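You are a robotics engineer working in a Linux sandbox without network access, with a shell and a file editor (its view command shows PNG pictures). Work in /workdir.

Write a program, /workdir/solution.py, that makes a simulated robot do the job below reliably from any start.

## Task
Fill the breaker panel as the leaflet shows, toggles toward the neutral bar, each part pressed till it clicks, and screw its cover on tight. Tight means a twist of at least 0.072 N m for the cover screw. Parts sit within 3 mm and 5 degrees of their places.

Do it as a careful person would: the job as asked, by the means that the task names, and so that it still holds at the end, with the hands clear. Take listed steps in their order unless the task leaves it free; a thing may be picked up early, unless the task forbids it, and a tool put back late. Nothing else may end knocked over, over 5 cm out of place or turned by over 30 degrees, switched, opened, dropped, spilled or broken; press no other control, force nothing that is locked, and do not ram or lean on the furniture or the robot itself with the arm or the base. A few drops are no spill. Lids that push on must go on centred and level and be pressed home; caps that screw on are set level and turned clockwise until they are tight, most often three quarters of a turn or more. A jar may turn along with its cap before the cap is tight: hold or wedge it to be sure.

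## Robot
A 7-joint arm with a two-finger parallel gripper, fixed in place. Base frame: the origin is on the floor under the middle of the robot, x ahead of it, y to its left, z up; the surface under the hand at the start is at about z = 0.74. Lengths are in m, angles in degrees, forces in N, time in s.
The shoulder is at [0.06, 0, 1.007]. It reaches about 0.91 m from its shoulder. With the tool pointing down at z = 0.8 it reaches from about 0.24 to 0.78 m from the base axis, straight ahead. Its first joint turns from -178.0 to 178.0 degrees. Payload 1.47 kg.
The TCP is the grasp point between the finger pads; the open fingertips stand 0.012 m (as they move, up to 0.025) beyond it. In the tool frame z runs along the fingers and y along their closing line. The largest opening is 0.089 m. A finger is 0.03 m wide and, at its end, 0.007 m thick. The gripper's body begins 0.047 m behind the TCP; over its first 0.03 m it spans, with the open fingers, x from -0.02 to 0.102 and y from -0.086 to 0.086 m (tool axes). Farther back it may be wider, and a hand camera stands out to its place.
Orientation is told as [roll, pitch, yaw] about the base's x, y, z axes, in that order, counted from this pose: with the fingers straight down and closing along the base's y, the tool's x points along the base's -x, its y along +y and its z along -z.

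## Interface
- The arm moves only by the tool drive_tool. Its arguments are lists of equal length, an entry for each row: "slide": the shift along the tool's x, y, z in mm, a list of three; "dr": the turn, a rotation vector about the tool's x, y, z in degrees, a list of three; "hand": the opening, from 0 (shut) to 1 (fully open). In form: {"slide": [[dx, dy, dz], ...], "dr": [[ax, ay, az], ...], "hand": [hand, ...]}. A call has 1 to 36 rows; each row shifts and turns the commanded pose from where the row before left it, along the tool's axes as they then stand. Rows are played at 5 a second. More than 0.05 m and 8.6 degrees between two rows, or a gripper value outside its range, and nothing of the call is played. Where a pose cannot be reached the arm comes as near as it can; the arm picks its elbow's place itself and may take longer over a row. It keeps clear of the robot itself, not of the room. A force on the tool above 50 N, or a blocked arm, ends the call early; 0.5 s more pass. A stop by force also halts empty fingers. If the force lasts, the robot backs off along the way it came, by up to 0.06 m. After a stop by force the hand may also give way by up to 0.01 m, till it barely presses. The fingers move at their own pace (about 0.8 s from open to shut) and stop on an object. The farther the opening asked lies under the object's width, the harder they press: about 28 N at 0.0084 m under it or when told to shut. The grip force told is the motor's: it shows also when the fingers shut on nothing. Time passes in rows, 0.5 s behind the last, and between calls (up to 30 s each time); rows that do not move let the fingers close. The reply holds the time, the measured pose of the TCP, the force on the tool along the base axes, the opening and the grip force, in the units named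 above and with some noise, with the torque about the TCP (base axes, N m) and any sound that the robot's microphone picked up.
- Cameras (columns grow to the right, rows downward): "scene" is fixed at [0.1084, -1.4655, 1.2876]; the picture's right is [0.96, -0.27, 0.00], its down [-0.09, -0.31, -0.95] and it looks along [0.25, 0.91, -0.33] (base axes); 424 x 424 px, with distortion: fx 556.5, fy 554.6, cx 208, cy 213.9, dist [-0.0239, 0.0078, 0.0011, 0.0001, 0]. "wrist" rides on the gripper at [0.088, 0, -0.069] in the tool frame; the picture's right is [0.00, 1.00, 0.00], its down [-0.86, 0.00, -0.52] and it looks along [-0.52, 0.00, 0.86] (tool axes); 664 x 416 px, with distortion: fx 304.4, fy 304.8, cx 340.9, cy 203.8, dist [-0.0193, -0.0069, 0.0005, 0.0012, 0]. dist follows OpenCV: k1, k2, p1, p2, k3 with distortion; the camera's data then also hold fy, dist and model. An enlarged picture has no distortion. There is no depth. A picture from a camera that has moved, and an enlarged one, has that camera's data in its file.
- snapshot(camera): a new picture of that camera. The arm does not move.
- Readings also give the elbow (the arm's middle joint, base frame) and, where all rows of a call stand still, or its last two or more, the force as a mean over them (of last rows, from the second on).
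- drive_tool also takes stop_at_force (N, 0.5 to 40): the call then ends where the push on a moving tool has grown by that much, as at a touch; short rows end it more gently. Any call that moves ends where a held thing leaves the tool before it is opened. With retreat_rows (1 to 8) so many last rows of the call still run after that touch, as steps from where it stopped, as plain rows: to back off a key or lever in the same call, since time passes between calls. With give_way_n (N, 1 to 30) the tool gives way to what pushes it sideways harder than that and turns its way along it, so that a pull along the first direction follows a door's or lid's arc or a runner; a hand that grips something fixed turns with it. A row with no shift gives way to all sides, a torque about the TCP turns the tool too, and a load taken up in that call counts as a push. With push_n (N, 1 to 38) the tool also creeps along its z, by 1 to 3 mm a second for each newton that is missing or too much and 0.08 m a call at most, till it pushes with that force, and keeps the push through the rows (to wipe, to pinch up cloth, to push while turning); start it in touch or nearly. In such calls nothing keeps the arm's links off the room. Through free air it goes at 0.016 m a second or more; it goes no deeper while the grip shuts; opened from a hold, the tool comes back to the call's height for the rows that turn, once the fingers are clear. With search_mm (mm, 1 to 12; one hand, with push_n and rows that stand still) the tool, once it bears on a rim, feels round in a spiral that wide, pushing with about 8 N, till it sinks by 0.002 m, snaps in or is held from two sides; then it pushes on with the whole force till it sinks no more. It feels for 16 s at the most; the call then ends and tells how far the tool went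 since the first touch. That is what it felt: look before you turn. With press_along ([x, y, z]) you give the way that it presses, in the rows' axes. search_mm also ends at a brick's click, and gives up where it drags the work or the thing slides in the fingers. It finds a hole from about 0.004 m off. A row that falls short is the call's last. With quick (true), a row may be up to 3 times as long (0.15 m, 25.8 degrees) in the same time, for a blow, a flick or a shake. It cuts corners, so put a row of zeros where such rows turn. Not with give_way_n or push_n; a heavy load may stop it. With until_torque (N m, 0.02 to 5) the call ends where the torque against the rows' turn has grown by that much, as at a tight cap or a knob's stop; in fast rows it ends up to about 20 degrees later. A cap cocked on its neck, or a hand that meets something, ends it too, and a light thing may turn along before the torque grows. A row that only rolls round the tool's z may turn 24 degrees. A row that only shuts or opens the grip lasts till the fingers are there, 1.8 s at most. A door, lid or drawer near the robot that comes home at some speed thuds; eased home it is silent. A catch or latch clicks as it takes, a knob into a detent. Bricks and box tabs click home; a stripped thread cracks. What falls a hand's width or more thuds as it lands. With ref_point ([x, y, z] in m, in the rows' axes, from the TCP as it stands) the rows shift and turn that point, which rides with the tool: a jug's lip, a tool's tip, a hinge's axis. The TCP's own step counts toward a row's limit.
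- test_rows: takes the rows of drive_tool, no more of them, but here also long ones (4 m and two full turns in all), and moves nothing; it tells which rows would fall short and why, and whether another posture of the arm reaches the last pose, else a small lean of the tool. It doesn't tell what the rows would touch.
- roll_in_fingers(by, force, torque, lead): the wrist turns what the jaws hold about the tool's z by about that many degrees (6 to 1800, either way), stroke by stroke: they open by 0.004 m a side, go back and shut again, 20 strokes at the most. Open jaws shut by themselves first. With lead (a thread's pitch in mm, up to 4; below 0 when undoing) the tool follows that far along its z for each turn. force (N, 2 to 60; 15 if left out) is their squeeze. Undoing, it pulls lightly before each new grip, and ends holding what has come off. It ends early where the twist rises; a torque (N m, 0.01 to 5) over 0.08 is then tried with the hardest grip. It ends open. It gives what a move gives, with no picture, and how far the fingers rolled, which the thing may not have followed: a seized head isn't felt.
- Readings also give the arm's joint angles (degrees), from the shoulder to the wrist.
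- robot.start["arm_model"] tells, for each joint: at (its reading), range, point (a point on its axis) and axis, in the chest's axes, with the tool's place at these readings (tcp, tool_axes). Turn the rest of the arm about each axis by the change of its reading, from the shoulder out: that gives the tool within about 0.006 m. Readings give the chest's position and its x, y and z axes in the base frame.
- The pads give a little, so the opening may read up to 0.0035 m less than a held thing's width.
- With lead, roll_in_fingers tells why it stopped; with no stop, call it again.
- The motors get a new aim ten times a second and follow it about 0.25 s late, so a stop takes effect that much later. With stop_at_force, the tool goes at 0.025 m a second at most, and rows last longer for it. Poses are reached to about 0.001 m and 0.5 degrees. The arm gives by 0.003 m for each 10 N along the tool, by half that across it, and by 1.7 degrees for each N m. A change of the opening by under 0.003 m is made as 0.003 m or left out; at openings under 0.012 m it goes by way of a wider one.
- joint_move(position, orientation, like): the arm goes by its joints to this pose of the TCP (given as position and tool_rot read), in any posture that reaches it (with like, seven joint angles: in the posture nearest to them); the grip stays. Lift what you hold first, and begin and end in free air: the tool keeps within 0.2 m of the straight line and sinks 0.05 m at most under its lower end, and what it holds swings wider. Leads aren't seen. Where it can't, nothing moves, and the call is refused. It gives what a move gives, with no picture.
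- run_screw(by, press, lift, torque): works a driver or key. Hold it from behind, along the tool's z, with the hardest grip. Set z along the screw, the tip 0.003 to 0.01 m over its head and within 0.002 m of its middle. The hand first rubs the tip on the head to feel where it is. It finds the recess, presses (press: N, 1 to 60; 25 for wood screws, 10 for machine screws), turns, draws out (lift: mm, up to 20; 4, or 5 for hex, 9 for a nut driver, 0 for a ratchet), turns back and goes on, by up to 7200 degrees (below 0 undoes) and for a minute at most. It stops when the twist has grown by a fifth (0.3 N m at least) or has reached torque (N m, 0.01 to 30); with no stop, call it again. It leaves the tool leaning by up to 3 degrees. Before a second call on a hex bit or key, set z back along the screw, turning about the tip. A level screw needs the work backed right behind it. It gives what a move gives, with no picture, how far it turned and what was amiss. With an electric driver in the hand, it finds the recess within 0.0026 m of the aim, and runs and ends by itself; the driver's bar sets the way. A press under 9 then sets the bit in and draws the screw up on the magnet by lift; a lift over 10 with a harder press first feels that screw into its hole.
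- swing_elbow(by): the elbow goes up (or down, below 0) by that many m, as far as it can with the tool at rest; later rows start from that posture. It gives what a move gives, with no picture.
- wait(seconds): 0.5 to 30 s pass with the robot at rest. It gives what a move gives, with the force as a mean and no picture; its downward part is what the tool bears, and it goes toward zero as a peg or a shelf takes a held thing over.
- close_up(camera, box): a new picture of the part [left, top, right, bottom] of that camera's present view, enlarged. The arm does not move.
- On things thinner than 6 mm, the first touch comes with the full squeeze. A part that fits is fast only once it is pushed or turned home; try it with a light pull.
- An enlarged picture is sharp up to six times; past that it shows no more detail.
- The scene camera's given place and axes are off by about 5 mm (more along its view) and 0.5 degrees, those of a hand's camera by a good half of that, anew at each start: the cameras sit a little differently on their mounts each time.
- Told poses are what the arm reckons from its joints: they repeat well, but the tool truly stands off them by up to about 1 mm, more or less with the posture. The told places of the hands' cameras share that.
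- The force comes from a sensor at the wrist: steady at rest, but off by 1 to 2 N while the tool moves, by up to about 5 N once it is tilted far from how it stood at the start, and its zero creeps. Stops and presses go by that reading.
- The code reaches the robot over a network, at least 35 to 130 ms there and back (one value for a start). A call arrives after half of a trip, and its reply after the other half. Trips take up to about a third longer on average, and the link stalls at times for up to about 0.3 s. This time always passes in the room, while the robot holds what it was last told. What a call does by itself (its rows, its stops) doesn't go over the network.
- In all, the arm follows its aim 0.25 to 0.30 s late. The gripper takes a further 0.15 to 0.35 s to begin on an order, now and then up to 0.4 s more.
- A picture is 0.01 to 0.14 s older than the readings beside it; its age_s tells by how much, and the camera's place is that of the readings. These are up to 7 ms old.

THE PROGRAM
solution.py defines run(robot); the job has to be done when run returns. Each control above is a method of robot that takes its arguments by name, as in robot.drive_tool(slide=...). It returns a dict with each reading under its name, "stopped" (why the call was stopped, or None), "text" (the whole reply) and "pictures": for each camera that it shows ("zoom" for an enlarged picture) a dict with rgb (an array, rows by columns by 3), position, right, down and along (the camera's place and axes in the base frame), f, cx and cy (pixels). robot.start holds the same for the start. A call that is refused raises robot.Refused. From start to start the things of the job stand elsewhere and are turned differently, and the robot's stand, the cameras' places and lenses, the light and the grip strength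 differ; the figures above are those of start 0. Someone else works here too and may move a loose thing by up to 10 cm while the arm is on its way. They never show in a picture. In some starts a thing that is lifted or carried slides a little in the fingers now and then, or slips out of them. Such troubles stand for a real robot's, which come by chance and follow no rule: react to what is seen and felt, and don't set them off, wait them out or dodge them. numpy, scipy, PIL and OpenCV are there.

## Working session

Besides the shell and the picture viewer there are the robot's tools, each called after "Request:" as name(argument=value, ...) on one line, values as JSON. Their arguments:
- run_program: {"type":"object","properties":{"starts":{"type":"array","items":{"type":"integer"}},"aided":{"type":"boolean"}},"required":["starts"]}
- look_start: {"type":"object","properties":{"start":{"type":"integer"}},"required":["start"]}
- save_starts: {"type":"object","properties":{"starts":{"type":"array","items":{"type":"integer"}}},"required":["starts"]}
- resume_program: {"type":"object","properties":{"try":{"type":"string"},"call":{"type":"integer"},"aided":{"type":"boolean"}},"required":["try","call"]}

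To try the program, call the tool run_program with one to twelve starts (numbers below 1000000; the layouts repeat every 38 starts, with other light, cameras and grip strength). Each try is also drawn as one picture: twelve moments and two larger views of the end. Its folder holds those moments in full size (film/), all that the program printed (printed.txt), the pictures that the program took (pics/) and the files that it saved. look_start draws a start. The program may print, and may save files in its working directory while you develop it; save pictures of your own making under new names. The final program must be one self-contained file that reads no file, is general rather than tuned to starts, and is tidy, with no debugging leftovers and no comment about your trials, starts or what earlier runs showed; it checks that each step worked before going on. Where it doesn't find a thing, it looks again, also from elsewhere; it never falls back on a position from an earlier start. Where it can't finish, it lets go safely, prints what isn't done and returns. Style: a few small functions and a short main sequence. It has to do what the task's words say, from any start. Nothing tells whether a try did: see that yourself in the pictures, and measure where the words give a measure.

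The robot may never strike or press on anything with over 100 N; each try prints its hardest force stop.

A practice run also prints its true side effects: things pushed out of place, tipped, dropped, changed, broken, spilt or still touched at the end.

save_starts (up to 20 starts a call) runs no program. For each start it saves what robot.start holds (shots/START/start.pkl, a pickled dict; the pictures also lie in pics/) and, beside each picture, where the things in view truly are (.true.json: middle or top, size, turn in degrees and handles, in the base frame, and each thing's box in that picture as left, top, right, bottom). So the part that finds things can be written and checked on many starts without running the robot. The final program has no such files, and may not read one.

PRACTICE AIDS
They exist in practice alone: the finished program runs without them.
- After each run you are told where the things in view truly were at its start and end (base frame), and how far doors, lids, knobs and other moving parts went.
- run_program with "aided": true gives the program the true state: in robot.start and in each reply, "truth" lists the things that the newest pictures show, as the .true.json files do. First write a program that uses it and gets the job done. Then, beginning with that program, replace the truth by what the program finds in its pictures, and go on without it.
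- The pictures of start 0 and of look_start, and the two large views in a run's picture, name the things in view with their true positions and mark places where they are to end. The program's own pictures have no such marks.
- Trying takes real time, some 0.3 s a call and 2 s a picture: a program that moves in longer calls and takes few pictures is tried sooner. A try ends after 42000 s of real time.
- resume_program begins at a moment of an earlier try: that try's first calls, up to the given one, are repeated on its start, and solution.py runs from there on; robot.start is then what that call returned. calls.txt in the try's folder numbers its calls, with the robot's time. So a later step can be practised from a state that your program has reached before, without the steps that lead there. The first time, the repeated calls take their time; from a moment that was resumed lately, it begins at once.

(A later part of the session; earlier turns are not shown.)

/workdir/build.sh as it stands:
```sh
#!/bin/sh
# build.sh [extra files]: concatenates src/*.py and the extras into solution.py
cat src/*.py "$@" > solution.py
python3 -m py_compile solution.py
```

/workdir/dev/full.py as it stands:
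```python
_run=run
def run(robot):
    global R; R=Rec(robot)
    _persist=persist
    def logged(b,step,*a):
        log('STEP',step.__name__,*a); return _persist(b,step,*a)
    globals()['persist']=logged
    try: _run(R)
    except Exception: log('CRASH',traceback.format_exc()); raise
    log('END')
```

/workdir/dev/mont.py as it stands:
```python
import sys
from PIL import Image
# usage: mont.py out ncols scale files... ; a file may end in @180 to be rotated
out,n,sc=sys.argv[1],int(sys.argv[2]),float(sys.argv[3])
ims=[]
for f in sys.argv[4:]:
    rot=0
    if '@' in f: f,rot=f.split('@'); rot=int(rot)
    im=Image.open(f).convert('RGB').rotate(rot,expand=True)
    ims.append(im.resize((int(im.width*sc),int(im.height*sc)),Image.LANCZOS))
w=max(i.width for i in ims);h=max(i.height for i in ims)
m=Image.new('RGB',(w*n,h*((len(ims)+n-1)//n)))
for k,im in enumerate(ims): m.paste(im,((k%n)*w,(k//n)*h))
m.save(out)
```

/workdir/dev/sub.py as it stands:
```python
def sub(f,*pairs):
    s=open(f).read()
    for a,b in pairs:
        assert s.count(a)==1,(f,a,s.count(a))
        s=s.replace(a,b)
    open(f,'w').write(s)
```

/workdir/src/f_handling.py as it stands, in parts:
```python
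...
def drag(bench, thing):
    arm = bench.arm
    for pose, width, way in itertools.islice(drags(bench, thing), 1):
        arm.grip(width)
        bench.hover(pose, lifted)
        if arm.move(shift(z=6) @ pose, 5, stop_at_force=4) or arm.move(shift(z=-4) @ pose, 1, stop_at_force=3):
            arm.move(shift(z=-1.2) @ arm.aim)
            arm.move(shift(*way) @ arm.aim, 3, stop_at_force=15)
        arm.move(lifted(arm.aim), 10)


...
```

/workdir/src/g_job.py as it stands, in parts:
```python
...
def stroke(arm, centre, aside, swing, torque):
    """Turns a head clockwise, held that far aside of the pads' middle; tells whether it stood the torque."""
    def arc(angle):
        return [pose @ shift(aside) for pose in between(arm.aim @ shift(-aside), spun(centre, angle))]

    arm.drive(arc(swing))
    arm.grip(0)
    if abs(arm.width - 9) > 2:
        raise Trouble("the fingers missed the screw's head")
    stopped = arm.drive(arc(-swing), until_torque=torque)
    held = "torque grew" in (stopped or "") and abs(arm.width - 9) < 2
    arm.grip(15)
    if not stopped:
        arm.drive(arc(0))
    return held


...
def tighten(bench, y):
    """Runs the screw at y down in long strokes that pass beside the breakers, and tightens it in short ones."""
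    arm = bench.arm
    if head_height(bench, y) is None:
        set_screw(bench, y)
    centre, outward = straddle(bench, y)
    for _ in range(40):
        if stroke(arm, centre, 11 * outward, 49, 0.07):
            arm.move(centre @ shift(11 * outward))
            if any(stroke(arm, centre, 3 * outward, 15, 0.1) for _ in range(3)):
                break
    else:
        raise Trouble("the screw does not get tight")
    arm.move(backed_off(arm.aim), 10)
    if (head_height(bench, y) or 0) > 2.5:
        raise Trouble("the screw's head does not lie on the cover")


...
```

```bash
cd /workdir; cat dev/sub.py; python3 - <<'E'
import sys; sys.path.insert(0,'dev')
from sub import sub
sub('src/g_job.py',("if any(stroke(arm, centre, 3 * outward, 15, 0.1) for _ in range(3)):","if any(stroke(arm, centre, 3 * outward, 15, torque) for torque in (0.1, 0.1, 0.1, 0.1, 0.09, 0.09)):"))
E
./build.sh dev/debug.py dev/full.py
```

```text
def sub(f,*pairs):
    s=open(f).read()
    for a,b in pairs:
        assert s.count(a)==1,(f,a,s.count(a))
        s=s.replace(a,b)
    open(f,'w').write(s)
```

Request:
run_program(starts=[40,45,42,46,50,52,48,49,51,53,54,55])

```text
start 40: the program ran to its end; ended at 1683 s after 946 calls; force stops 0; side effects: none; picture: runs/039_start40/film.png
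truly, at the start (base frame, m): panel cover middle [0.745, 0.141, 0.75], turned -50.0 degrees; fifteen amp breaker middle [0.365, -0.279, 0.752], turned 67.0 degrees; twenty amp breaker middle [0.666, -0.282, 0.752], turned 42.0 degrees; thirty amp breaker middle [0.241, -0.302, 0.752], turned -50.0 degrees; blank filler middle [0.458, -0.201, 0.77], turned 46.0 degrees; twenty amp breaker middle [0.169, -0.393, 0.752], turned -6.0 degrees; fifteen amp breaker middle [0.287, -0.185, 0.752], turned 10.0 degrees; twenty amp breaker middle [0.386, -0.098, 0.752], turned 84.0 degrees; neutral bar middle [0.825, -0.078, 0.746], turned -63.0 degrees; cover screw middle [0.333, -0.362, 0.743], turned -30.0 degrees; cover screw middle [0.461, -0.372, 0.744], turned -117.0 degrees
truly, at the end (base frame, m): panel cover middle [0.587, -0.135, 0.802], turned -135.0 degrees; fifteen amp breaker middle [0.569, -0.188, 0.782], turned -135.0 degrees; twenty amp breaker middle [0.551, -0.206, 0.782], turned -135.0 degrees; thirty amp breaker middle [0.623, -0.134, 0.782], turned -135.0 degrees; blank filler middle [0.605, -0.152, 0.777], turned -135.0 degrees; twenty amp breaker middle [0.587, -0.17, 0.782], turned -135.0 degrees; fifteen amp breaker middle [0.658, -0.098, 0.782], turned -135.0 degrees; twenty amp breaker middle [0.641, -0.116, 0.782], turned -135.0 degrees; cover screw middle [0.682, -0.075, 0.79], turned 95.0 degrees; cover screw middle [0.528, -0.229, 0.79], turned -137.0 degrees; cross screwdriver middle [0.49, -0.441, 0.755], turned -120.0 degrees; breaker panel leaflet middle [0.86, -0.326, 0.873], turned -136.0 degrees
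Trouble: the blue part is not where it was.
Trouble: no clear way for the arm.
Trouble: the blue part has slipped out.
Trouble: the red part has slipped out.
Trouble: no clear way for the arm.
The panel is filled and closed.

start 45: the program ran to its end; ended at 1570 s after 804 calls; force stops 0; side effects: none; picture: runs/039_start45/film.png
truly, at the start (base frame, m): panel cover middle [0.135, 0.647, 0.75], turned 169.0 degrees; fifteen amp breaker middle [0.824, 0.152, 0.752], turned -114.0 degrees; twenty amp breaker middle [0.243, 0.31, 0.752], turned -161.0 degrees; thirty amp breaker middle [0.467, 0.209, 0.752], turned -151.0 degrees; blank filler middle [0.707, 0.003, 0.752], turned 59.0 degrees; twenty amp breaker middle [0.536, 0.14, 0.752], turned 137.0 degrees; fifteen amp breaker middle [0.505, 0.017, 0.752], turned 15.0 degrees; twenty amp breaker middle [0.412, 0.105, 0.752], turned 114.0 degrees; neutral bar middle [0.424, 0.602, 0.746], turned -22.0 degrees; cover screw middle [0.674, 0.097, 0.743], turned -124.0 degrees; cover screw middle [0.526, 0.301, 0.743], turned -28.0 degrees
truly, at the end (base frame, m): panel cover middle [0.383, 0.41, 0.802], turned -45.0 degrees; fifteen amp breaker middle [0.436, 0.392, 0.782], turned -45.0 degrees; twenty amp breaker middle [0.364, 0.464, 0.782], turned -45.0 degrees; thirty amp breaker middle [0.382, 0.446, 0.782], turned -45.0 degrees; blank filler middle [0.4, 0.428, 0.777], turned -45.0 degrees; twenty amp breaker middle [0.453, 0.374, 0.782], turned -45.0 degrees; fifteen amp breaker middle [0.346, 0.482, 0.782], turned -45.0 degrees; twenty amp breaker middle [0.418, 0.41, 0.782], turned -45.0 degrees; cover screw middle [0.477, 0.351, 0.79], turned -93.0 degrees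; cross screwdriver middle [0.666, 0.322, 0.755], turned -51.0 degrees; breaker panel leaflet middle [0.649, 0.591, 0.873], turned -43.0 degrees
Trouble: the fingers missed the blue part.
The panel is filled and closed.

start 42: the program ran to its end; ended at 965 s after 485 calls; force stops 1, the hardest at 50 N; side effects: none; picture: runs/039_start42/film.png
truly, at the start (base frame, m): panel cover middle [0.448, 0.37, 0.75], turned 30.0 degrees; fifteen amp breaker middle [0.413, -0.287, 0.752], turned -85.0 degrees; twenty amp breaker middle [0.29, -0.027, 0.752], turned -16.0 degrees; thirty amp breaker middle [0.294, -0.152, 0.752], turned -11.0 degrees; blank filler middle [0.508, -0.543, 0.752], turned 108.0 degrees; twenty amp breaker middle [0.296, -0.435, 0.752], turned -75.0 degrees; fifteen amp breaker middle [0.63, -0.523, 0.752], turned -77.0 degrees; twenty amp breaker middle [0.61, -0.168, 0.752], turned 14.0 degrees; neutral bar middle [0.586, 0.107, 0.746], turned 112.0 degrees; cover screw middle [0.27, -0.262, 0.743], turned 159.0 degrees; cover screw middle [0.528, -0.189, 0.747], turned -66.0 degrees; cross screwdriver middle [0.615, -0.336, 0.755], turned -86.0 degrees
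truly, at the end (base frame, m): panel cover middle [0.448, 0.37, 0.75], turned 30.0 degrees; fifteen amp breaker middle [0.413, -0.287, 0.752], turned -85.0 degrees; twenty amp breaker middle [0.29, -0.027, 0.752], turned -16.0 degrees; thirty amp breaker middle [0.294, -0.152, 0.752], turned -11.0 degrees; blank filler middle [0.508, -0.543, 0.752], turned 108.0 degrees; twenty amp breaker middle [0.296, -0.435, 0.752], turned -75.0 degrees; fifteen amp breaker middle [0.63, -0.523, 0.752], turned -77.0 degrees; twenty amp breaker middle [0.61, -0.168, 0.752], turned 14.0 degrees; neutral bar middle [0.586, 0.107, 0.746], turned 112.0 degrees; cover screw middle [0.27, -0.262, 0.743], turned 159.0 degrees; cover screw middle [0.539, -0.17, 0.747], turned -101.0 degrees; cross screwdriver middle [0.615, -0.336, 0.755], turned -86.0 degrees; breaker panel leaflet middle [0.78, -0.008, 0.873], turned -94.0 degrees
Trouble: the screw part could not be gripped where it lay.
Trouble: the screw part could not be gripped where it lay.
Trouble: the screw part could not be gripped where it lay.
Trouble: the screw part could not be gripped where it lay.
Trouble: the fingers missed the screw part.
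Trouble: the fingers missed the screw part.
Trouble: the fingers missed the screw part.
Trouble: the fingers missed the screw part.
Trouble: the fingers missed the screw part.
Trouble: the fingers missed the screw part.
Not done: clearing the box; the neutral bar; part 1 of the row; part 2 of the row; part 3 of the row; part 4 of the row; part 5 of the row; part 6 of the row; part 7 of the row; the cover; setting the left screw; setting the right screw; tightening the left screw; tightening the right screw

start 46: the program ran to its end; ended at 2465 s after 1385 calls; force stops 1, the hardest at 50 N; side effects: none; picture: runs/039_start46/film.png
truly, at the start (base frame, m): panel cover middle [0.659, 0.361, 0.75], turned -82.0 degrees; fifteen amp breaker middle [0.675, -0.058, 0.752], turned -27.0 degrees; twenty amp breaker middle [0.322, -0.317, 0.752], turned 14.0 degrees; thirty amp breaker middle [0.381, -0.473, 0.752], turned 62.0 degrees; blank filler middle [0.379, -0.16, 0.752], turned -158.0 degrees; twenty amp breaker middle [0.483, -0.324, 0.752], turned -13.0 degrees; fifteen amp breaker middle [0.332, -0.064, 0.752], turned 2.0 degrees; twenty amp breaker middle [0.356, 0.048, 0.776], turned -153.0 degrees; neutral bar middle [0.592, 0.169, 0.746], turned 154.0 degrees; cover screw middle [0.462, -0.186, 0.743], turned -84.0 degrees; cover screw middle [0.493, -0.034, 0.748], turned -26.0 degrees; breaker panel leaflet middle [0.835, -0.052, 0.873], turned -91.0 degrees; cross screwdriver middle [0.672, -0.338, 0.755], turned -88.0 degrees
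truly, at the end (base frame, m): panel cover middle [0.51, -0.031, 0.802], turned -90.0 degrees; fifteen amp breaker middle [0.535, -0.081, 0.782], turned -90.0 degrees; twenty amp breaker middle [0.535, -0.055, 0.782], turned -90.0 degrees; thirty amp breaker middle [0.535, -0.005, 0.782], turned -90.0 degrees; blank filler middle [0.535, -0.03, 0.777], turned -90.0 degrees; twenty amp breaker middle [0.535, -0.106, 0.782], turned -90.0 degrees; fifteen amp breaker middle [0.535, 0.046, 0.782], turned -90.0 degrees; twenty amp breaker middle [0.535, 0.021, 0.782], turned -90.0 degrees; cover screw middle [0.535, -0.139, 0.79], turned -105.0 degrees; cross screwdriver middle [0.672, -0.338, 0.755], turned -88.0 degrees; breaker panel leaflet middle [0.835, -0.052, 0.873], turned -91.0 degrees
Trouble: the fingers missed the screw part.
Trouble: the bar part is not where it was.
Trouble: the bar part is not where it was.
Trouble: the fingers missed the bar part.
Trouble: the screw does not go into its hole.
The panel is filled and closed.

start 50: the program ran to its end; ended at 2398 s after 1245 calls; force stops 0; side effects: none; picture: runs/039_start50/film.png
truly, at the start (base frame, m): panel cover middle [0.229, 0.689, 0.75], turned -30.0 degrees; fifteen amp breaker middle [0.354, 0.339, 0.752], turned 23.0 degrees; twenty amp breaker middle [0.643, 0.299, 0.752], turned -91.0 degrees; thirty amp breaker middle [0.831, 0.098, 0.752], turned 158.0 degrees; blank filler middle [0.52, 0.207, 0.752], turned -35.0 degrees; twenty amp breaker middle [0.717, -0.006, 0.752], turned -1.0 degrees; fifteen amp breaker middle [0.601, 0.112, 0.752], turned 109.0 degrees; twenty amp breaker middle [0.417, 0.248, 0.752], turned 29.0 degrees; neutral bar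 middle [0.489, 0.638, 0.746], turned -175.0 degrees; cover screw middle [0.67, 0.184, 0.743], turned 145.0 degrees
truly, at the end (base frame, m): panel cover middle [0.487, 0.446, 0.802], turned -45.0 degrees; fifteen amp breaker middle [0.452, 0.517, 0.782], turned -45.0 degrees; twenty amp breaker middle [0.524, 0.445, 0.782], turned -45.0 degrees; thirty amp breaker middle [0.488, 0.481, 0.782], turned -45.0 degrees; blank filler middle [0.506, 0.463, 0.777], turned -45.0 degrees; twenty amp breaker middle [0.56, 0.409, 0.782], turned -45.0 degrees; fifteen amp breaker middle [0.542, 0.427, 0.782], turned -45.0 degrees; twenty amp breaker middle [0.47, 0.499, 0.782], turned -45.0 degrees; cover screw middle [0.583, 0.386, 0.79], turned -59.0 degrees; cross screwdriver middle [0.737, 0.408, 0.755], turned -34.0 degrees; breaker panel leaflet middle [0.674, 0.691, 0.873], turned -43.0 degrees
Trouble: the screw part could not be gripped where it lay.
Trouble: the screw part could not be gripped where it lay.
Trouble: the screw part could not be gripped where it lay.
Trouble: the screw part could not be gripped where it lay.
Trouble: the screw part could not be gripped where it lay.
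Trouble: the screw part could not be gripped where it lay.
Trouble: the screw part could not be gripped where it lay.
Trouble: the blue part has slipped out.
Trouble: the red part has slipped out.
Trouble: the red part has slipped out.
The panel is filled and closed.

start 52: the program ran to its end; ended at 1028 s after 484 calls; force stops 0; side effects: none; picture: runs/039_start52/film.png
truly, at the start (base frame, m): panel cover middle [0.419, 0.232, 0.75], turned 174.0 degrees; fifteen amp breaker middle [0.287, -0.204, 0.752], turned 124.0 degrees; twenty amp breaker middle [0.29, -0.08, 0.752], turned 30.0 degrees; thirty amp breaker middle [0.397, -0.448, 0.776], turned -176.0 degrees; blank filler middle [0.423, -0.36, 0.752], turned 91.0 degrees; twenty amp breaker middle [0.277, -0.465, 0.752], turned -122.0 degrees; fifteen amp breaker middle [0.299, -0.267, 0.752], turned -97.0 degrees; twenty amp breaker middle [0.424, -0.664, 0.752], turned 111.0 degrees; neutral bar middle [0.589, 0.07, 0.746], turned 93.0 degrees; cover screw middle [0.497, -0.183, 0.749], turned 108.0 degrees; cover screw middle [0.324, -0.346, 0.743], turned -59.0 degrees
truly, at the end (base frame, m): panel cover middle [0.419, 0.232, 0.75], turned 174.0 degrees; fifteen amp breaker middle [0.287, -0.204, 0.752], turned 124.0 degrees; twenty amp breaker middle [0.29, -0.08, 0.752], turned 30.0 degrees; thirty amp breaker middle [0.397, -0.448, 0.776], turned -176.0 degrees; blank filler middle [0.423, -0.36, 0.752], turned 91.0 degrees; twenty amp breaker middle [0.277, -0.465, 0.752], turned -122.0 degrees; fifteen amp breaker middle [0.299, -0.267, 0.752], turned -97.0 degrees; twenty amp breaker middle [0.424, -0.664, 0.752], turned 111.0 degrees; neutral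 bar middle [0.589, 0.07, 0.746], turned 93.0 degrees; cover screw middle [0.533, -0.128, 0.747], turned -29.0 degrees; cover screw middle [0.324, -0.346, 0.743], turned -59.0 degrees; breaker panel leaflet middle [0.721, -0.123, 0.873], turned -90.0 degrees; cross screwdriver middle [0.574, -0.42, 0.755], turned -83.0 degrees
Trouble: the fingers missed the screw part.
Trouble: the screw part could not be gripped where it lay.
Trouble: the screw part could not be gripped where it lay.
Trouble: the screw part could not be gripped where it lay.
Trouble: the screw part could not be gripped where it lay.
Trouble: the fingers missed the screw part.
Trouble: the fingers missed the screw part.
Trouble: the fingers missed the screw part.
Trouble: the screw part could not be gripped where it lay.
Trouble: the fingers missed the screw part.
Not done: clearing the box; the neutral bar; part 1 of the row; part 2 of the row; part 3 of the row; part 4 of the row; part 5 of the row; part 6 of the row; part 7 of the row; the cover; setting the left screw; setting the right screw; tightening the left screw; tightening the right screw

start 48: the program ran to its end; ended at 1637 s after 843 calls; force stops 1, the hardest at 50 N; side effects: none; picture: runs/039_start48/film.png
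truly, at the start (base frame, m): panel cover middle [0.517, 0.369, 0.75], turned -96.0 degrees; fifteen amp breaker middle [0.289, 0.042, 0.752], turned 108.0 degrees; twenty amp breaker middle [0.455, -0.187, 0.752], turned 57.0 degrees; thirty amp breaker middle [0.385, -0.448, 0.752], turned 100.0 degrees; blank filler middle [0.374, -0.296, 0.752], turned -58.0 degrees; twenty amp breaker middle [0.265, -0.262, 0.752], turned -70.0 degrees; fifteen amp breaker middle [0.478, -0.291, 0.752], turned -13.0 degrees; twenty amp breaker middle [0.271, -0.102, 0.752], turned 157.0 degrees; neutral bar middle [0.616, 0.162, 0.746], turned 55.0 degrees; cover screw middle [0.59, -0.361, 0.743], turned 151.0 degrees; cover screw middle [0.346, -0.383, 0.743], turned 73.0 degrees; cross screwdriver middle [0.617, -0.219, 0.755], turned -88.0 degrees; breaker panel leaflet middle [0.781, -0.032, 0.873], turned -95.0 degrees
truly, at the end (base frame, m): panel cover middle [0.46, 0.021, 0.802], turned -90.0 degrees; fifteen amp breaker middle [0.485, 0.096, 0.782], turned -90.0 degrees; twenty amp breaker middle [0.485, -0.005, 0.782], turned -90.0 degrees; thirty amp breaker middle [0.485, 0.045, 0.782], turned -90.0 degrees; blank filler middle [0.485, 0.02, 0.777], turned -90.0 degrees; twenty amp breaker middle [0.485, -0.056, 0.782], turned -90.0 degrees; fifteen amp breaker middle [0.485, -0.031, 0.782], turned -90.0 degrees; twenty amp breaker middle [0.485, 0.071, 0.782], turned -90.0 degrees; cover screw middle [0.485, -0.089, 0.79], turned -78.0 degrees; cross screwdriver middle [0.617, -0.219, 0.755], turned -88.0 degrees; breaker panel leaflet middle [0.781, -0.032, 0.873], turned -95.0 degrees
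Trouble: the bar part has slipped out.
Trouble: no red part is in sight.
Trouble: the cover part has slipped out.
The panel is filled and closed.

start 49: the program ran to its end; ended at 1783 s after 449 calls; force stops 0; side effects: none; picture: runs/039_start49/film.png
truly, at the start (base frame, m): panel cover middle [0.458, 0.433, 0.75], turned 109.0 degrees; fifteen amp breaker middle [0.432, -0.271, 0.752], turned 16.0 degrees; twenty amp breaker middle [0.57, -0.486, 0.752], turned 151.0 degrees; thirty amp breaker middle [0.449, -0.497, 0.752], turned 148.0 degrees; blank filler middle [0.362, -0.118, 0.752], turned 47.0 degrees; twenty amp breaker middle [0.319, -0.287, 0.752], turned 103.0 degrees; fifteen amp breaker middle [0.366, 0.129, 0.752], turned -116.0 degrees; twenty amp breaker middle [0.658, 0.005, 0.752], turned -170.0 degrees; neutral bar middle [0.632, 0.23, 0.746], turned -139.0 degrees; cover screw middle [0.297, -0.016, 0.743], turned 175.0 degrees; cover screw middle [0.594, -0.315, 0.743], turned 4.0 degrees
truly, at the end (base frame, m): panel cover middle [0.458, 0.433, 0.75], turned 109.0 degrees; fifteen amp breaker middle [0.432, -0.271, 0.752], turned 16.0 degrees; twenty amp breaker middle [0.57, -0.486, 0.752], turned 151.0 degrees; thirty amp breaker middle [0.449, -0.497, 0.752], turned 148.0 degrees; blank filler middle [0.362, -0.118, 0.752], turned 47.0 degrees; twenty amp breaker middle [0.319, -0.287, 0.752], turned 103.0 degrees; fifteen amp breaker middle [0.366, 0.129, 0.752], turned -116.0 degrees; twenty amp breaker middle [0.658, 0.005, 0.752], turned -170.0 degrees; neutral bar middle [0.633, 0.259, 0.748], turned -151.0 degrees; cover screw middle [0.297, -0.016, 0.743], turned 175.0 degrees;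 cover screw middle [0.594, -0.315, 0.743], turned 4.0 degrees; breaker panel leaflet middle [0.876, -0.054, 0.873], turned -88.0 degrees; cross screwdriver middle [0.674, -0.215, 0.755], turned -97.0 degrees
Trouble: something is in the way of the bar part.
Trouble: something is in the way of the bar part.
Trouble: the bar part could not be gripped where it lay.
Trouble: the bar part could not be gripped where it lay.
Trouble: something is in the way of the bar part.
Trouble: something is in the way to the bar part.
Trouble: the fingers missed the bar part.
Trouble: something is in the way of the bar part.
Trouble: something is in the way to the bar part.
Trouble: the fingers missed the bar part.
Not done: the neutral bar; part 1 of the row; part 2 of the row; part 3 of the row; part 4 of the row; part 5 of the row; part 6 of the row; part 7 of the row; the cover; setting the left screw; setting the right screw; tightening the left screw; tightening the right screw

start 51: the program ran to its end; ended at 1423 s after 743 calls; force stops 0; side effects: none; picture: runs/039_start51/film.png
truly, at the start (base frame, m): panel cover middle [0.11, 0.619, 0.75], turned 117.0 degrees; fifteen amp breaker middle [0.517, 0.081, 0.752], turned -32.0 degrees; twenty amp breaker middle [0.279, 0.324, 0.752], turned 45.0 degrees; thirty amp breaker middle [0.588, -0.028, 0.752], turned 59.0 degrees; blank filler middle [0.38, 0.209, 0.752], turned -172.0 degrees; twenty amp breaker middle [0.619, 0.191, 0.752], turned -171.0 degrees; fifteen amp breaker middle [0.808, 0.06, 0.752], turned 82.0 degrees; twenty amp breaker middle [0.48, 0.192, 0.752], turned -45.0 degrees; neutral bar middle [0.399, 0.722, 0.746], turned 88.0 degrees; cover screw middle [0.628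, 0.03, 0.743], turned -172.0 degrees; cover screw middle [0.601, 0.05, 0.743], turned -121.0 degrees
truly, at the end (base frame, m): panel cover middle [0.418, 0.374, 0.802], turned -45.0 degrees; fifteen amp breaker middle [0.381, 0.446, 0.782], turned -45.0 degrees; twenty amp breaker middle [0.399, 0.428, 0.782], turned -45.0 degrees; thirty amp breaker middle [0.417, 0.41, 0.782], turned -45.0 degrees; blank filler middle [0.435, 0.392, 0.777], turned -45.0 degrees; twenty amp breaker middle [0.489, 0.338, 0.782], turned -45.0 degrees; fifteen amp breaker middle [0.471, 0.356, 0.782], turned -45.0 degrees; twenty amp breaker middle [0.453, 0.374, 0.782], turned -45.0 degrees; cover screw middle [0.512, 0.315, 0.792], turned 109.0 degrees; cross screwdriver middle [0.678, 0.277, 0.755], turned -56.0 degrees; breaker panel leaflet middle [0.641, 0.562, 0.873], turned -44.0 degrees
The panel is filled and closed.

start 53: the program ran to its end; ended at 1777 s after 884 calls; force stops 0; side effects: none; picture: runs/039_start53/film.png
truly, at the start (base frame, m): panel cover middle [0.436, 0.327, 0.75], turned -22.0 degrees; fifteen amp breaker middle [0.67, 0.052, 0.752], turned -14.0 degrees; twenty amp breaker middle [0.34, -0.42, 0.752], turned 121.0 degrees; thirty amp breaker middle [0.527, -0.334, 0.752], turned -134.0 degrees; blank filler middle [0.548, -0.21, 0.752], turned 146.0 degrees; twenty amp breaker middle [0.352, -0.148, 0.752], turned -159.0 degrees; fifteen amp breaker middle [0.442, -0.18, 0.776], turned 107.0 degrees; twenty amp breaker middle [0.471, -0.522, 0.752], turned 128.0 degrees; neutral bar middle [0.673, 0.188, 0.746], turned 92.0 degrees; cover screw middle [0.408, -0.314, 0.743], turned 122.0 degrees; cover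 screw middle [0.434, -0.375, 0.743], turned 164.0 degrees
truly, at the end (base frame, m): panel cover middle [0.51, -0.029, 0.802], turned -90.0 degrees; fifteen amp breaker middle [0.535, -0.081, 0.782], turned -90.0 degrees; twenty amp breaker middle [0.535, -0.055, 0.782], turned -90.0 degrees; thirty amp breaker middle [0.535, -0.005, 0.782], turned -90.0 degrees; blank filler middle [0.535, -0.03, 0.777], turned -90.0 degrees; twenty amp breaker middle [0.535, 0.021, 0.782], turned -90.0 degrees; fifteen amp breaker middle [0.535, 0.046, 0.782], turned -90.0 degrees; twenty amp breaker middle [0.535, -0.106, 0.782], turned -90.0 degrees; cover screw middle [0.535, -0.139, 0.79], turned -78.0 degrees; cross screwdriver middle [0.652, -0.284, 0.755], turned -98.0 degrees; breaker panel leaflet middle [0.84, -0.057, 0.873], turned -93.0 degrees
Trouble: the bar part has slipped out.
Trouble: something is in the way of the red part.
Trouble: the blue part has slipped out.
The panel is filled and closed.

start 54: the program ran to its end; ended at 1169 s after 505 calls; force stops 0; side effects: none; picture: runs/039_start54/film.png
truly, at the start (base frame, m): panel cover middle [0.128, 0.582, 0.75], turned -114.0 degrees; fifteen amp breaker middle [0.567, 0.041, 0.752], turned -56.0 degrees; twenty amp breaker middle [0.72, -0.006, 0.752], turned 15.0 degrees; thirty amp breaker middle [0.613, 0.179, 0.752], turned -68.0 degrees; blank filler middle [0.576, 0.397, 0.752], turned -134.0 degrees; twenty amp breaker middle [0.622, -0.096, 0.752], turned -34.0 degrees; fifteen amp breaker middle [0.366, 0.172, 0.752], turned -135.0 degrees; twenty amp breaker middle [0.452, 0.083, 0.752], turned -70.0 degrees; neutral bar middle [0.274, 0.715, 0.746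], turned 137.0 degrees; cover screw middle [0.526, 0.141, 0.743], turned -99.0 degrees; cover screw middle [0.655, 0.049, 0.743], turned -157.0 degrees
truly, at the end (base frame, m): panel cover middle [0.128, 0.582, 0.75], turned -114.0 degrees; fifteen amp breaker middle [0.567, 0.041, 0.752], turned -56.0 degrees; twenty amp breaker middle [0.72, -0.006, 0.752], turned 15.0 degrees; thirty amp breaker middle [0.417, 0.41, 0.782], turned -45.0 degrees; blank filler middle [0.677, 0.219, 0.766], turned -139.0 degrees; twenty amp breaker middle [0.622, -0.096, 0.752], turned -34.0 degrees; fifteen amp breaker middle [0.381, 0.446, 0.782], turned -45.0 degrees; twenty amp breaker middle [0.399, 0.428, 0.782], turned -45.0 degrees; neutral bar middle [0.38, 0.337, 0.768], turned -45.0 degrees; cover screw middle [0.526, 0.141, 0.743], turned -99.0 degrees; cover screw middle [0.655, 0.049, 0.743], turned -157.0 degrees; cross screwdriver middle [0.711, 0.238, 0.755], turned -39.0 degrees; breaker panel leaflet middle [0.565, 0.651, 0.873], turned -53.0 degrees
Trouble: the white part has slipped out.
Trouble: the white part has slipped out.
Trouble: the white part is not where it was.
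Trouble: the white part is not where it was.
Trouble: the white part is not where it was.
Trouble: the white part is not where it was.
Trouble: the white part is not where it was.
Trouble: the white part is not where it was.
Trouble: the white part is not where it was.
Trouble: the white part is not where it was.
Not done: part 4 of the row; part 5 of the row; part 6 of the row; part 7 of the row; the cover; setting the left screw; setting the right screw; tightening the left screw; tightening the right screw

start 55: the program ran to its end; ended at 1770 s after 969 calls; force stops 0; side effects: none; picture: runs/039_start55/film.png
truly, at the start (base frame, m): panel cover middle [0.533, 0.283, 0.75], turned -4.0 degrees; fifteen amp breaker middle [0.349, -0.321, 0.752], turned -91.0 degrees; twenty amp breaker middle [0.341, -0.11, 0.752], turned -64.0 degrees; thirty amp breaker middle [0.481, -0.547, 0.752], turned 99.0 degrees; blank filler middle [0.352, -0.556, 0.752], turned 159.0 degrees; twenty amp breaker middle [0.695, -0.434, 0.752], turned 102.0 degrees; fifteen amp breaker middle [0.335, -0.218, 0.752], turned -162.0 degrees; twenty amp breaker middle [0.487, -0.303, 0.752], turned 2.0 degrees; neutral bar middle [0.672, -0.059, 0.746], turned 133.0 degrees; cover screw middle [0.484, -0.4, 0.743], turned -108.0 degrees; cover screw middle [0.327, -0.399, 0.744], turned -157.0 degrees; breaker panel leaflet middle [0.84, -0.012, 0.873], turned -87.0 degrees
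truly, at the end (base frame, m): panel cover middle [0.51, -0.081, 0.802], turned -90.0 degrees; fifteen amp breaker middle [0.535, -0.131, 0.782], turned -90.0 degrees; twenty amp breaker middle [0.535, -0.029, 0.782], turned -90.0 degrees; thirty amp breaker middle [0.535, -0.055, 0.782], turned -90.0 degrees; blank filler middle [0.535, -0.08, 0.777], turned 90.0 degrees; twenty amp breaker middle [0.535, -0.156, 0.782], turned -90.0 degrees; fifteen amp breaker middle [0.535, -0.004, 0.782], turned -90.0 degrees; twenty amp breaker middle [0.535, -0.105, 0.782], turned -90.0 degrees; cover screw middle [0.483, -0.4, 0.743], turned -109.0 degrees; cover screw middle [0.327, -0.4, 0.743], turned -104.0 degrees; cross screwdriver middle [0.588, -0.331, 0.755], turned -73.0 degrees; breaker panel leaflet middle [0.84, -0.012, 0.873], turned -87.0 degrees
Trouble: the bar part has slipped out.
Trouble: the red part has slipped out.
Trouble: the red part has slipped out.
Trouble: something is in the way to the white part.
Trouble: the screw does not go into its hole.
Trouble: the fingers missed the screw part.
Trouble: the fingers missed the screw part.
Trouble: the fingers missed the screw part.
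Trouble: the fingers missed the screw part.
Trouble: the fingers missed the screw part.
Trouble: the fingers missed the screw part.
Trouble: the fingers missed the screw part.
Trouble: the fingers missed the screw part.
Trouble: the fingers missed the screw part.
Not done: setting the left screw; setting the right screw; tightening the left screw; tightening the right screw
```

```bash
cd /workdir; awk '/STEP set_screw/{c++} c>=1' runs/039_start51/log.txt | sed -E 's/stop_at_force/saf/; s/until_torque/ut/; s/ J\[[^]]*\]//' | grep -v -E "drive2  |drive[678]  " | cut -c1-175 | awk '/STEP set_screw -109/{c++} c>=1' | tail -75
```

```text
[480 922.8] fit line_up panel q 0.91 [0.6, -0.2, 0.0, 0.0, 0.0, -0.3]
  481 924.7 drive5 {'saf': 4} [519.8, 300.5, 833.1] [2.3, 79.8, -62.5] F[0.1, -0.4, 0.2] M[-0.02, -0.01, -0.01] w8.8 
[482 924.7] fit check_load screw q 0.97 [0.0, 0.6, -0.1, 0.0, 1.1, -0.0]
[482 924.7] fit line_up panel q 0.93 [-0.1, -0.0, 0.0, 0.0, 0.0, -0.0]
  484 929.2 drive14 {'saf': 2.5} [518.7, 300.5, 819.9] [2.0, 78.7, -62.9] F[0.2, -0.4, 1.0] M[0.0, 0.02, 0.0] w8.8 ['stopped in row 13: the force on the tool changed by as muc
  487 934.2 joint0  [508.6, 213.2, 971.2] [1.8, 78.7, -63.4] F[0.4, -0.5, 0.0] M[0.02, 0.02, 0.02] w14.3 
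  488 937.3 joint0  [292.5, -281.1, 1265.1] [8.1, -0.8, -134.9] F[-0.6, -0.5, 0.4] M[0.07, -0.08, 0.0] w14.3 
  489 940.6 joint0  [510.7, 291.7, 879.6] [0.0, -11.9, -95.3] F[-0.1, -0.3, 0.1] M[0.05, 0.0, -0.02] w14.3 
  491 943.2 joint0  [489.9, 321.5, 879.0] [0.0, -11.9, 165.1] F[0.1, -0.5, -0.2] M[0.06, 0.02, -0.02] w14.3 
[492 943.2] fit head_height screw q 0.99 [-0.2, -0.5, 1.6, 0.0, 0.0, -0.0]
[492 943.2] STEP tighten 109.0
  493 944.9 joint0  [333.3, 466.0, 879.0] [-0.1, -12.0, -172.2] F[0.3, -0.2, 0.1] M[0.03, 0.05, -0.03] w14.3 
  495 947.6 joint0  [364.8, 446.2, 879.1] [0.2, -12.0, -72.4] F[0.0, -0.2, 0.3] M[0.04, 0.01, -0.02] w14.3 
[496 947.6] fit head_height screw q 0.98 [0.2, -0.1, 0.0, 0.0, 0.0, -0.0]
  498 950.3 joint0  [349.4, 477.1, 894.8] [0.0, 0.2, -44.7] F[-0.3, 0.0, 0.3] M[0.0, -0.03, -0.01] w14.3 
  499 955.3 drive18 {'saf': 4} [349.1, 477.1, 824.4] [0.0, 0.2, -44.9] F[0.1, -0.7, -0.1] M[0.1, 0.02, -0.01] w14.3 
  500 957.0 drive8 {'saf': 2} [349.6, 477.5, 820.3] [0.0, 0.2, -44.9] F[0.2, -0.2, 0.1] M[0.03, 0.04, -0.01] w14.3 ['stopped in row 6: the force on the tool changed by as much
  503 963.8 drive13 {'ut': 0.07} [357.4, 479.9, 820.6] [0.0, -0.5, -93.8] F[-1.8, -3.6, 1.0] M[-0.04, 0.01, -0.02] w8.8 
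  508 974.2 drive13 {'ut': 0.07} [357.6, 480.3, 820.1] [0.0, -0.2, -93.6] F[-2.7, -1.0, 0.7] M[0.04, 0.06, -0.05] w8.8 
  513 985.0 drive13 {'ut': 0.07} [357.5, 480.4, 820.5] [-0.1, -0.1, -93.7] F[-2.6, -1.8, 0.9] M[0.03, 0.04, -0.04] w8.8 
  518 995.0 drive13 {'ut': 0.07} [357.5, 480.4, 820.4] [0.1, -0.2, -93.6] F[-2.4, -0.6, 0.6] M[0.04, 0.09, -0.03] w8.8 
  523 1005.3 drive13 {'ut': 0.07} [357.6, 480.1, 820.3] [0.0, -0.4, -93.9] F[-2.8, -3.2, 1.6] M[0.0, 0.05, -0.03] w8.8 
  528 1017.0 drive13 {'ut': 0.07} [357.6, 480.2, 820.2] [0.0, 0.0, -93.5] F[-3.3, -1.1, 0.6] M[0.06, 0.06, -0.04] w8.8 
  533 1028.0 drive13 {'ut': 0.07} [357.5, 480.2, 820.3] [-0.1, -0.4, -93.6] F[-2.9, -3.2, 1.5] M[0.01, 0.07, -0.03] w9.2 
  538 1038.6 drive13 {'ut': 0.07} [357.7, 480.6, 820.6] [-0.1, 0.0, -93.7] F[-2.1, 0.2, 0.6] M[0.01, 0.0, -0.04] w8.8 
  543 1049.0 drive13 {'ut': 0.07} [357.3, 480.4, 820.3] [0.1, -0.1, -93.5] F[-2.9, -0.1, 0.9] M[-0.05, 0.0, -0.03] w8.8 
  548 1059.2 drive13 {'ut': 0.07} [357.4, 480.1, 820.1] [-0.1, -0.1, -93.5] F[-1.9, -0.6, 0.3] M[0.03, 0.02, -0.03] w8.8 
  553 1070.4 drive13 {'ut': 0.07} [350.4, 478.6, 820.3] [0.1, 0.0, -53.2] F[0.3, 1.3, 1.0] M[0.05, 0.03, -0.03] w8.8 ['stopped in row 9: the torque grew by the amount asked; t
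  558 1076.8 drive4 {'ut': 0.1} [355.7, 471.6, 820.4] [0.0, -0.1, -60.0] F[-0.4, -3.1, 1.3] M[-0.12, 0.07, -0.02] w8.8 
  563 1084.5 drive4 {'ut': 0.1} [355.9, 471.9, 820.3] [-0.2, -0.1, -59.7] F[-2.0, -2.3, 1.1] M[-0.04, 0.05, -0.03] w8.8 
  568 1090.9 drive4 {'ut': 0.1} [356.1, 471.8, 820.4] [-0.4, -0.1, -59.8] F[-1.2, -2.7, 0.6] M[-0.04, 0.07, -0.02] w8.8 
  573 1097.0 drive4 {'ut': 0.1} [355.8, 471.9, 820.6] [-0.2, -0.1, -59.7] F[-1.2, -2.5, 0.8] M[0.01, 0.04, -0.01] w8.8 
  578 1103.2 drive4 {'ut': 0.09} [355.9, 472.0, 820.3] [-0.3, 0.0, -60.0] F[-2.0, -3.4, 1.3] M[0.0, 0.05, -0.01] w8.8 
  583 1109.6 drive4 {'ut': 0.09} [356.2, 471.9, 821.1] [-0.4, 0.0, -59.7] F[-1.8, -3.1, 1.1] M[-0.01, 0.05, -0.01] w8.8 
  588 1118.4 drive13 {'ut': 0.07} [357.5, 480.1, 820.3] [-0.3, 0.0, -93.8] F[-2.0, -3.3, 0.0] M[0.03, 0.09, 0.01] w8.8 
  593 1128.4 drive13 {'ut': 0.07} [357.7, 480.0, 820.5] [0.1, -0.1, -94.1] F[-3.1, -4.0, 1.6] M[-0.08, 0.05, -0.03] w8.8 
  598 1138.9 drive13 {'ut': 0.07} [357.6, 480.4, 820.5] [-0.1, -0.1, -94.0] F[-3.5, -3.8, 1.7] M[-0.05, 0.08, -0.03] w8.8 
  603 1149.6 drive13 {'ut': 0.07} [357.8, 480.3, 820.5] [-0.2, -0.3, -94.1] F[-2.2, -3.4, 1.4] M[-0.05, 0.06, -0.03] w8.8 
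  608 1160.1 drive13 {'ut': 0.07} [357.7, 480.2, 820.8] [-0.1, -0.3, -94.2] F[-3.4, -3.3, 1.9] M[-0.16, 0.0, -0.03] w8.8 
  613 1170.7 drive13 {'ut': 0.07} [357.6, 479.3, 820.6] [-0.4, -0.2, -93.9] F[-1.3, -4.5, 1.9] M[-0.07, 0.1, -0.01] w8.8 
  618 1181.2 drive13 {'ut': 0.07} [357.7, 479.8, 820.5] [-0.2, -0.2, -94.0] F[-1.4, -4.0, 1.6] M[-0.11, 0.07, -0.01] w8.8 
  623 1191.6 drive13 {'ut': 0.07} [357.8, 480.2, 820.5] [-0.3, -0.1, -94.1] F[-3.3, -3.6, 1.7] M[-0.11, 0.06, -0.03] w8.8 
  628 1202.0 drive13 {'ut': 0.07} [357.6, 480.0, 820.6] [-0.3, -0.3, -93.9] F[-2.2, -4.0, 1.9] M[-0.05, 0.04, -0.01] w8.8 
  633 1212.8 drive13 {'ut': 0.07} [357.6, 481.1, 820.5] [0.0, -0.2, -93.7] F[-2.7, -1.5, 1.3] M[-0.03, 0.08, 0.01] w8.8 
  638 1220.5 drive13 {'ut': 0.07} [346.6, 469.6, 820.7] [0.0, -0.2, 3.4] F[0.0, 0.0, 0.2] M[0.04, 0.0, 0.03] w8.8 ['stopped in row 2: the torque grew by the amount asked; the 
  643 1228.6 drive4 {'ut': 0.1} [355.4, 471.4, 820.8] [0.2, 0.0, -45.7] F[-0.2, 0.0, 0.0] M[0.08, 0.01, -0.04] w8.8 ['stopped in row 3: the torque grew by the amount asked; th
  646 1233.6 joint0  [364.8, 446.4, 878.8] [0.0, -11.9, -72.5] F[-0.2, -0.1, -0.1] M[0.0, -0.02, -0.01] w14.7 
  648 1236.2 joint0  [334.0, 465.8, 878.7] [-0.2, -11.9, -172.4] F[0.0, 0.0, -0.2] M[-0.02, 0.01, 0.0] w14.7 
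[649 1236.2] fit head_height screw q 0.99 [-0.0, -0.2, -3.1, 0.0, 0.0, -0.0]
[649 1236.2] STEP tighten -109.0
  650 1237.7 joint0  [489.8, 321.6, 878.8] [0.0, -12.1, 164.8] F[0.1, -0.4, 0.1] M[0.05, 0.02, -0.01] w14.7 
  652 1240.4 joint0  [511.0, 291.7, 879.4] [0.2, -11.9, -95.0] F[0.2, -0.4, 0.1] M[0.06, 0.05, -0.02] w14.7 
[653 1240.4] fit head_height screw q 0.98 [-0.1, -0.5, 1.2, 0.0, 0.0, -0.0]
  655 1245.7 joint0  [520.5, 309.7, 895.3] [-0.1, -0.2, 135.4] F[0.3, -0.1, 0.2] M[0.01, 0.04, -0.01] w14.7 
  656 1250.7 drive18 {'saf': 4} [520.0, 308.0, 824.3] [-0.1, -0.2, 135.4] F[0.4, -0.1, 0.1] M[0.01, 0.07, -0.01] w14.7 
  657 1252.4 drive8 {'saf': 2} [520.4, 308.3, 820.3] [-0.1, -0.2, 135.4] F[-0.1, -0.4, 0.6] M[0.03, 0.02, -0.01] w14.7 ['stopped in row 6: the force on the tool changed by as 
  660 1260.2 drive13 {'ut': 0.07} [510.5, 304.0, 820.3] [0.2, 0.6, 86.0] F[-2.8, -5.0, 2.7] M[-0.05, 0.09, 0.03] w8.8 
  665 1271.9 drive13 {'ut': 0.07} [510.4, 304.5, 820.5] [-0.1, 0.5, 86.0] F[-3.2, -3.2, 1.6] M[-0.01, 0.14, 0.03] w8.8 
  670 1284.2 drive13 {'ut': 0.07} [510.5, 304.5, 820.1] [0.1, 0.5, 86.3] F[-2.9, -3.8, 2.2] M[-0.01, 0.09, 0.04] w8.8 
  675 1295.5 drive13 {'ut': 0.07} [510.4, 303.6, 820.3] [0.1, 0.4, 86.3] F[-2.6, -5.1, 1.9] M[-0.09, 0.05, 0.03] w8.8 
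  680 1308.1 drive13 {'ut': 0.07} [510.5, 304.2, 820.2] [0.0, 0.3, 86.0] F[-3.0, -3.3, 1.8] M[-0.1, 0.1, 0.03] w8.8 
  685 1320.1 drive13 {'ut': 0.07} [510.4, 304.4, 820.2] [0.1, 0.6, 86.1] F[-2.7, -3.5, 1.6] M[-0.05, 0.07, 0.02] w8.8 
  690 1331.7 drive13 {'ut': 0.07} [510.5, 304.4, 820.2] [0.0, 0.4, 86.2] F[-2.9, -4.4, 1.9] M[0.05, -0.01, 0.03] w8.8 
  695 1343.6 drive13 {'ut': 0.07} [510.4, 303.8, 820.3] [0.0, 0.4, 86.0] F[-3.1, -5.3, 3.0] M[-0.03, 0.01, 0.04] w9.2 
  700 1355.8 drive13 {'ut': 0.07} [510.5, 304.4, 820.2] [0.2, 0.4, 85.9] F[-3.2, -3.6, 1.4] M[-0.05, 0.06, 0.03] w8.8 
  705 1367.8 drive13 {'ut': 0.07} [510.3, 303.7, 820.2] [0.1, 0.5, 86.1] F[-3.5, -4.9, 2.7] M[-0.04, 0.03, 0.02] w8.8 
  710 1380.0 drive13 {'ut': 0.07} [510.4, 304.4, 820.3] [0.1, 0.5, 86.1] F[-3.2, -3.3, 1.8] M[-0.04, 0.04, 0.04] w8.8 
  715 1392.6 drive13 {'ut': 0.07} [510.3, 304.4, 820.3] [-0.1, 0.5, 86.0] F[-2.9, -3.7, 1.8] M[-0.02, 0.12, 0.02] w9.2 
  720 1404.5 drive13 {'ut': 0.07} [510.8, 304.0, 820.3] [0.1, 0.5, 87.3] F[0.3, -0.7, -0.2] M[-0.05, -0.03, -0.02] w8.8 ['stopped in row 13: the torque grew by the amount aske
  725 1412.1 drive4 {'ut': 0.1} [513.4, 313.0, 820.2] [0.2, -0.1, 121.3] F[-0.4, -0.6, 0.3] M[0.05, 0.07, -0.02] w8.8 ['stopped in row 4: the torque grew by the amount asked; 
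  728 1417.5 joint0  [489.4, 322.9, 878.7] [0.2, -12.0, 165.2] F[0.3, -0.3, 0.3] M[0.03, 0.04, -0.01] w14.7 
  730 1420.1 joint0  [510.3, 292.7, 879.3] [-0.2, -11.9, -94.9] F[-0.2, -0.1, -0.2] M[0.0, -0.01, 0.0] w14.7 
[731 1420.1] fit head_height screw q 0.99 [-0.2, -0.6, -0.7, 0.0, 0.0, -0.0]
  732 1422.5 drive4 {'saf': 10} [510.0, 292.3, 917.9] [-0.2, -11.8, -95.0] F[0.2, 0.1, 0.2] M[-0.03, 0.03, -0.02] w14.7 
[732 1422.5] END
```

```bash
cd /workdir; for f in runs/034*/log.txt runs/039*/log.txt; do awk -v f=$f '/STEP tighten/{t=1; printf "\n%s ", substr(f,6,11)} t&&/fit head_height/{gsub(/[][,]/,""); printf " H%s ", $10} t&&/until_torque/{ s="."; if($0~/stopped in row/){match($0,/row [0-9]+/); s="(" substr($0,RSTART+4,RLENGTH-4) ")"}; if($0~/drive4 /) s="s" s; printf "%s", s}' $f; done; echo; ls runs/039_start51/v07*; python3 dev/mont.py /tmp/a.png 2 0.8 runs/039_start51/v0647.png runs/039_start51/v0649.png runs/039_start51/v0729.png runs/039_start51/v0731.png
```

```text
034_start38  H2.2 ......................(5)s(3) H-2.7 
034_start38  H1.9 ...........(13)s.s.s..........(4)s.s(3) H-2.7 
034_start39  H3.2 .....(7)s.s.s................(13)s.s.s.(2)s(3) H-2.0 
034_start39  H2.5 .........(11)s.s.s............(8)s(3) H-2.6 
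034_start41  H3.5 ......................(4)s(3) H-2.3 
034_start41  H2.2 ......................(3)s(3) H-3.0 
034_start43  H2.8 ......................(3)s.s.s.(3)s.s.s.(3)s.s.s.(2)s.s(4) H-2.7 
034_start43  H1.3 .........(12)s.s.s..(13)s.s.s.........(10)s.s.s(3) H-2.2 
034_start44  H2.7 ......................(5)s.s.s.(3)s.s(2) H-2.8 
034_start44  H1.8 ........(13)s.s.s.(12)s.s.s..(8)s.s.s.........(4)s(3) H-2.0 
034_start47  H1.8 ......................(4)s(3) H-1.5 
034_start47  H2.5 ......................(6)s(4) H-2.7 
039_start40  H2.3 ......................(4)s.s.s.s(2) H-2.6 
039_start40  H2.4 .(11)s.s.s.s.s.s.......(10)s.s.s.s.s.s...........(4)s(3) H-2.7 
039_start45  H2.1 ......................(5)s.s.s.s.s.s.(2)s.s.s(3) H-1.4 
039_start45  H3.5 ......................(10)s(3) H-2.3 
039_start46  H-0.2 .(12)s.s.s.s.s.s.(13)s.s.s.s.s.s.(13)s.s.s.s.s.s.(10)s.s.s.s.s.s.(10)s.s.s.s.s.s.(8)s.s.s.s.s.s.(13)s.s.s.s.s.s...(13)s.s.s.s.s.s.(11)s.s.s.s.s.s.(10)s.s.s.s.s.s.(12)s.s.s.s.s.s.(11)s.s.s.s.s.s(3) H-2.5 
039_start46  H2.2 .(13)s.s.s.s.s.s.....(13)s.s.s.s.s.s..(13)s.s.s.s.s.s.........(5)s.s(3) H-1.7 
039_start48  H2.9 .......(13)..............(6)s.s.s(3) H-1.4 
039_start48  H1.9 .....(13)s.s.s.s.s.s.......(13)s.s.s.s.s.s......(10)s.s.s.s.s.s(3) H-2.1 
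039_start50  H3.4 .(10)s.s.s.s.s.s...(11)s.s.s.s.s.s.....(12)s.s.s.s.s.s........(7)s(3) H-2.0 
039_start50  H2.5 .........(13)s.s.s.s.s.s...........(6)s(3) H-1.6 
039_start51  H0.0 ..........(9)s.s.s.s.s.s...........(2)s(3) H-3.1 
039_start51  H1.2 ............(13)s(4) H-0.7 
039_start53  H1.3 ......................(5)s.s.s.s.s(3) H-2.0 
039_start53  H1.6 .........(13)s.s.s.s.s.s...........(7)s.s(3) H-2.8 
runs/039_start51/v0729.png
runs/039_start51/v0731.png
```

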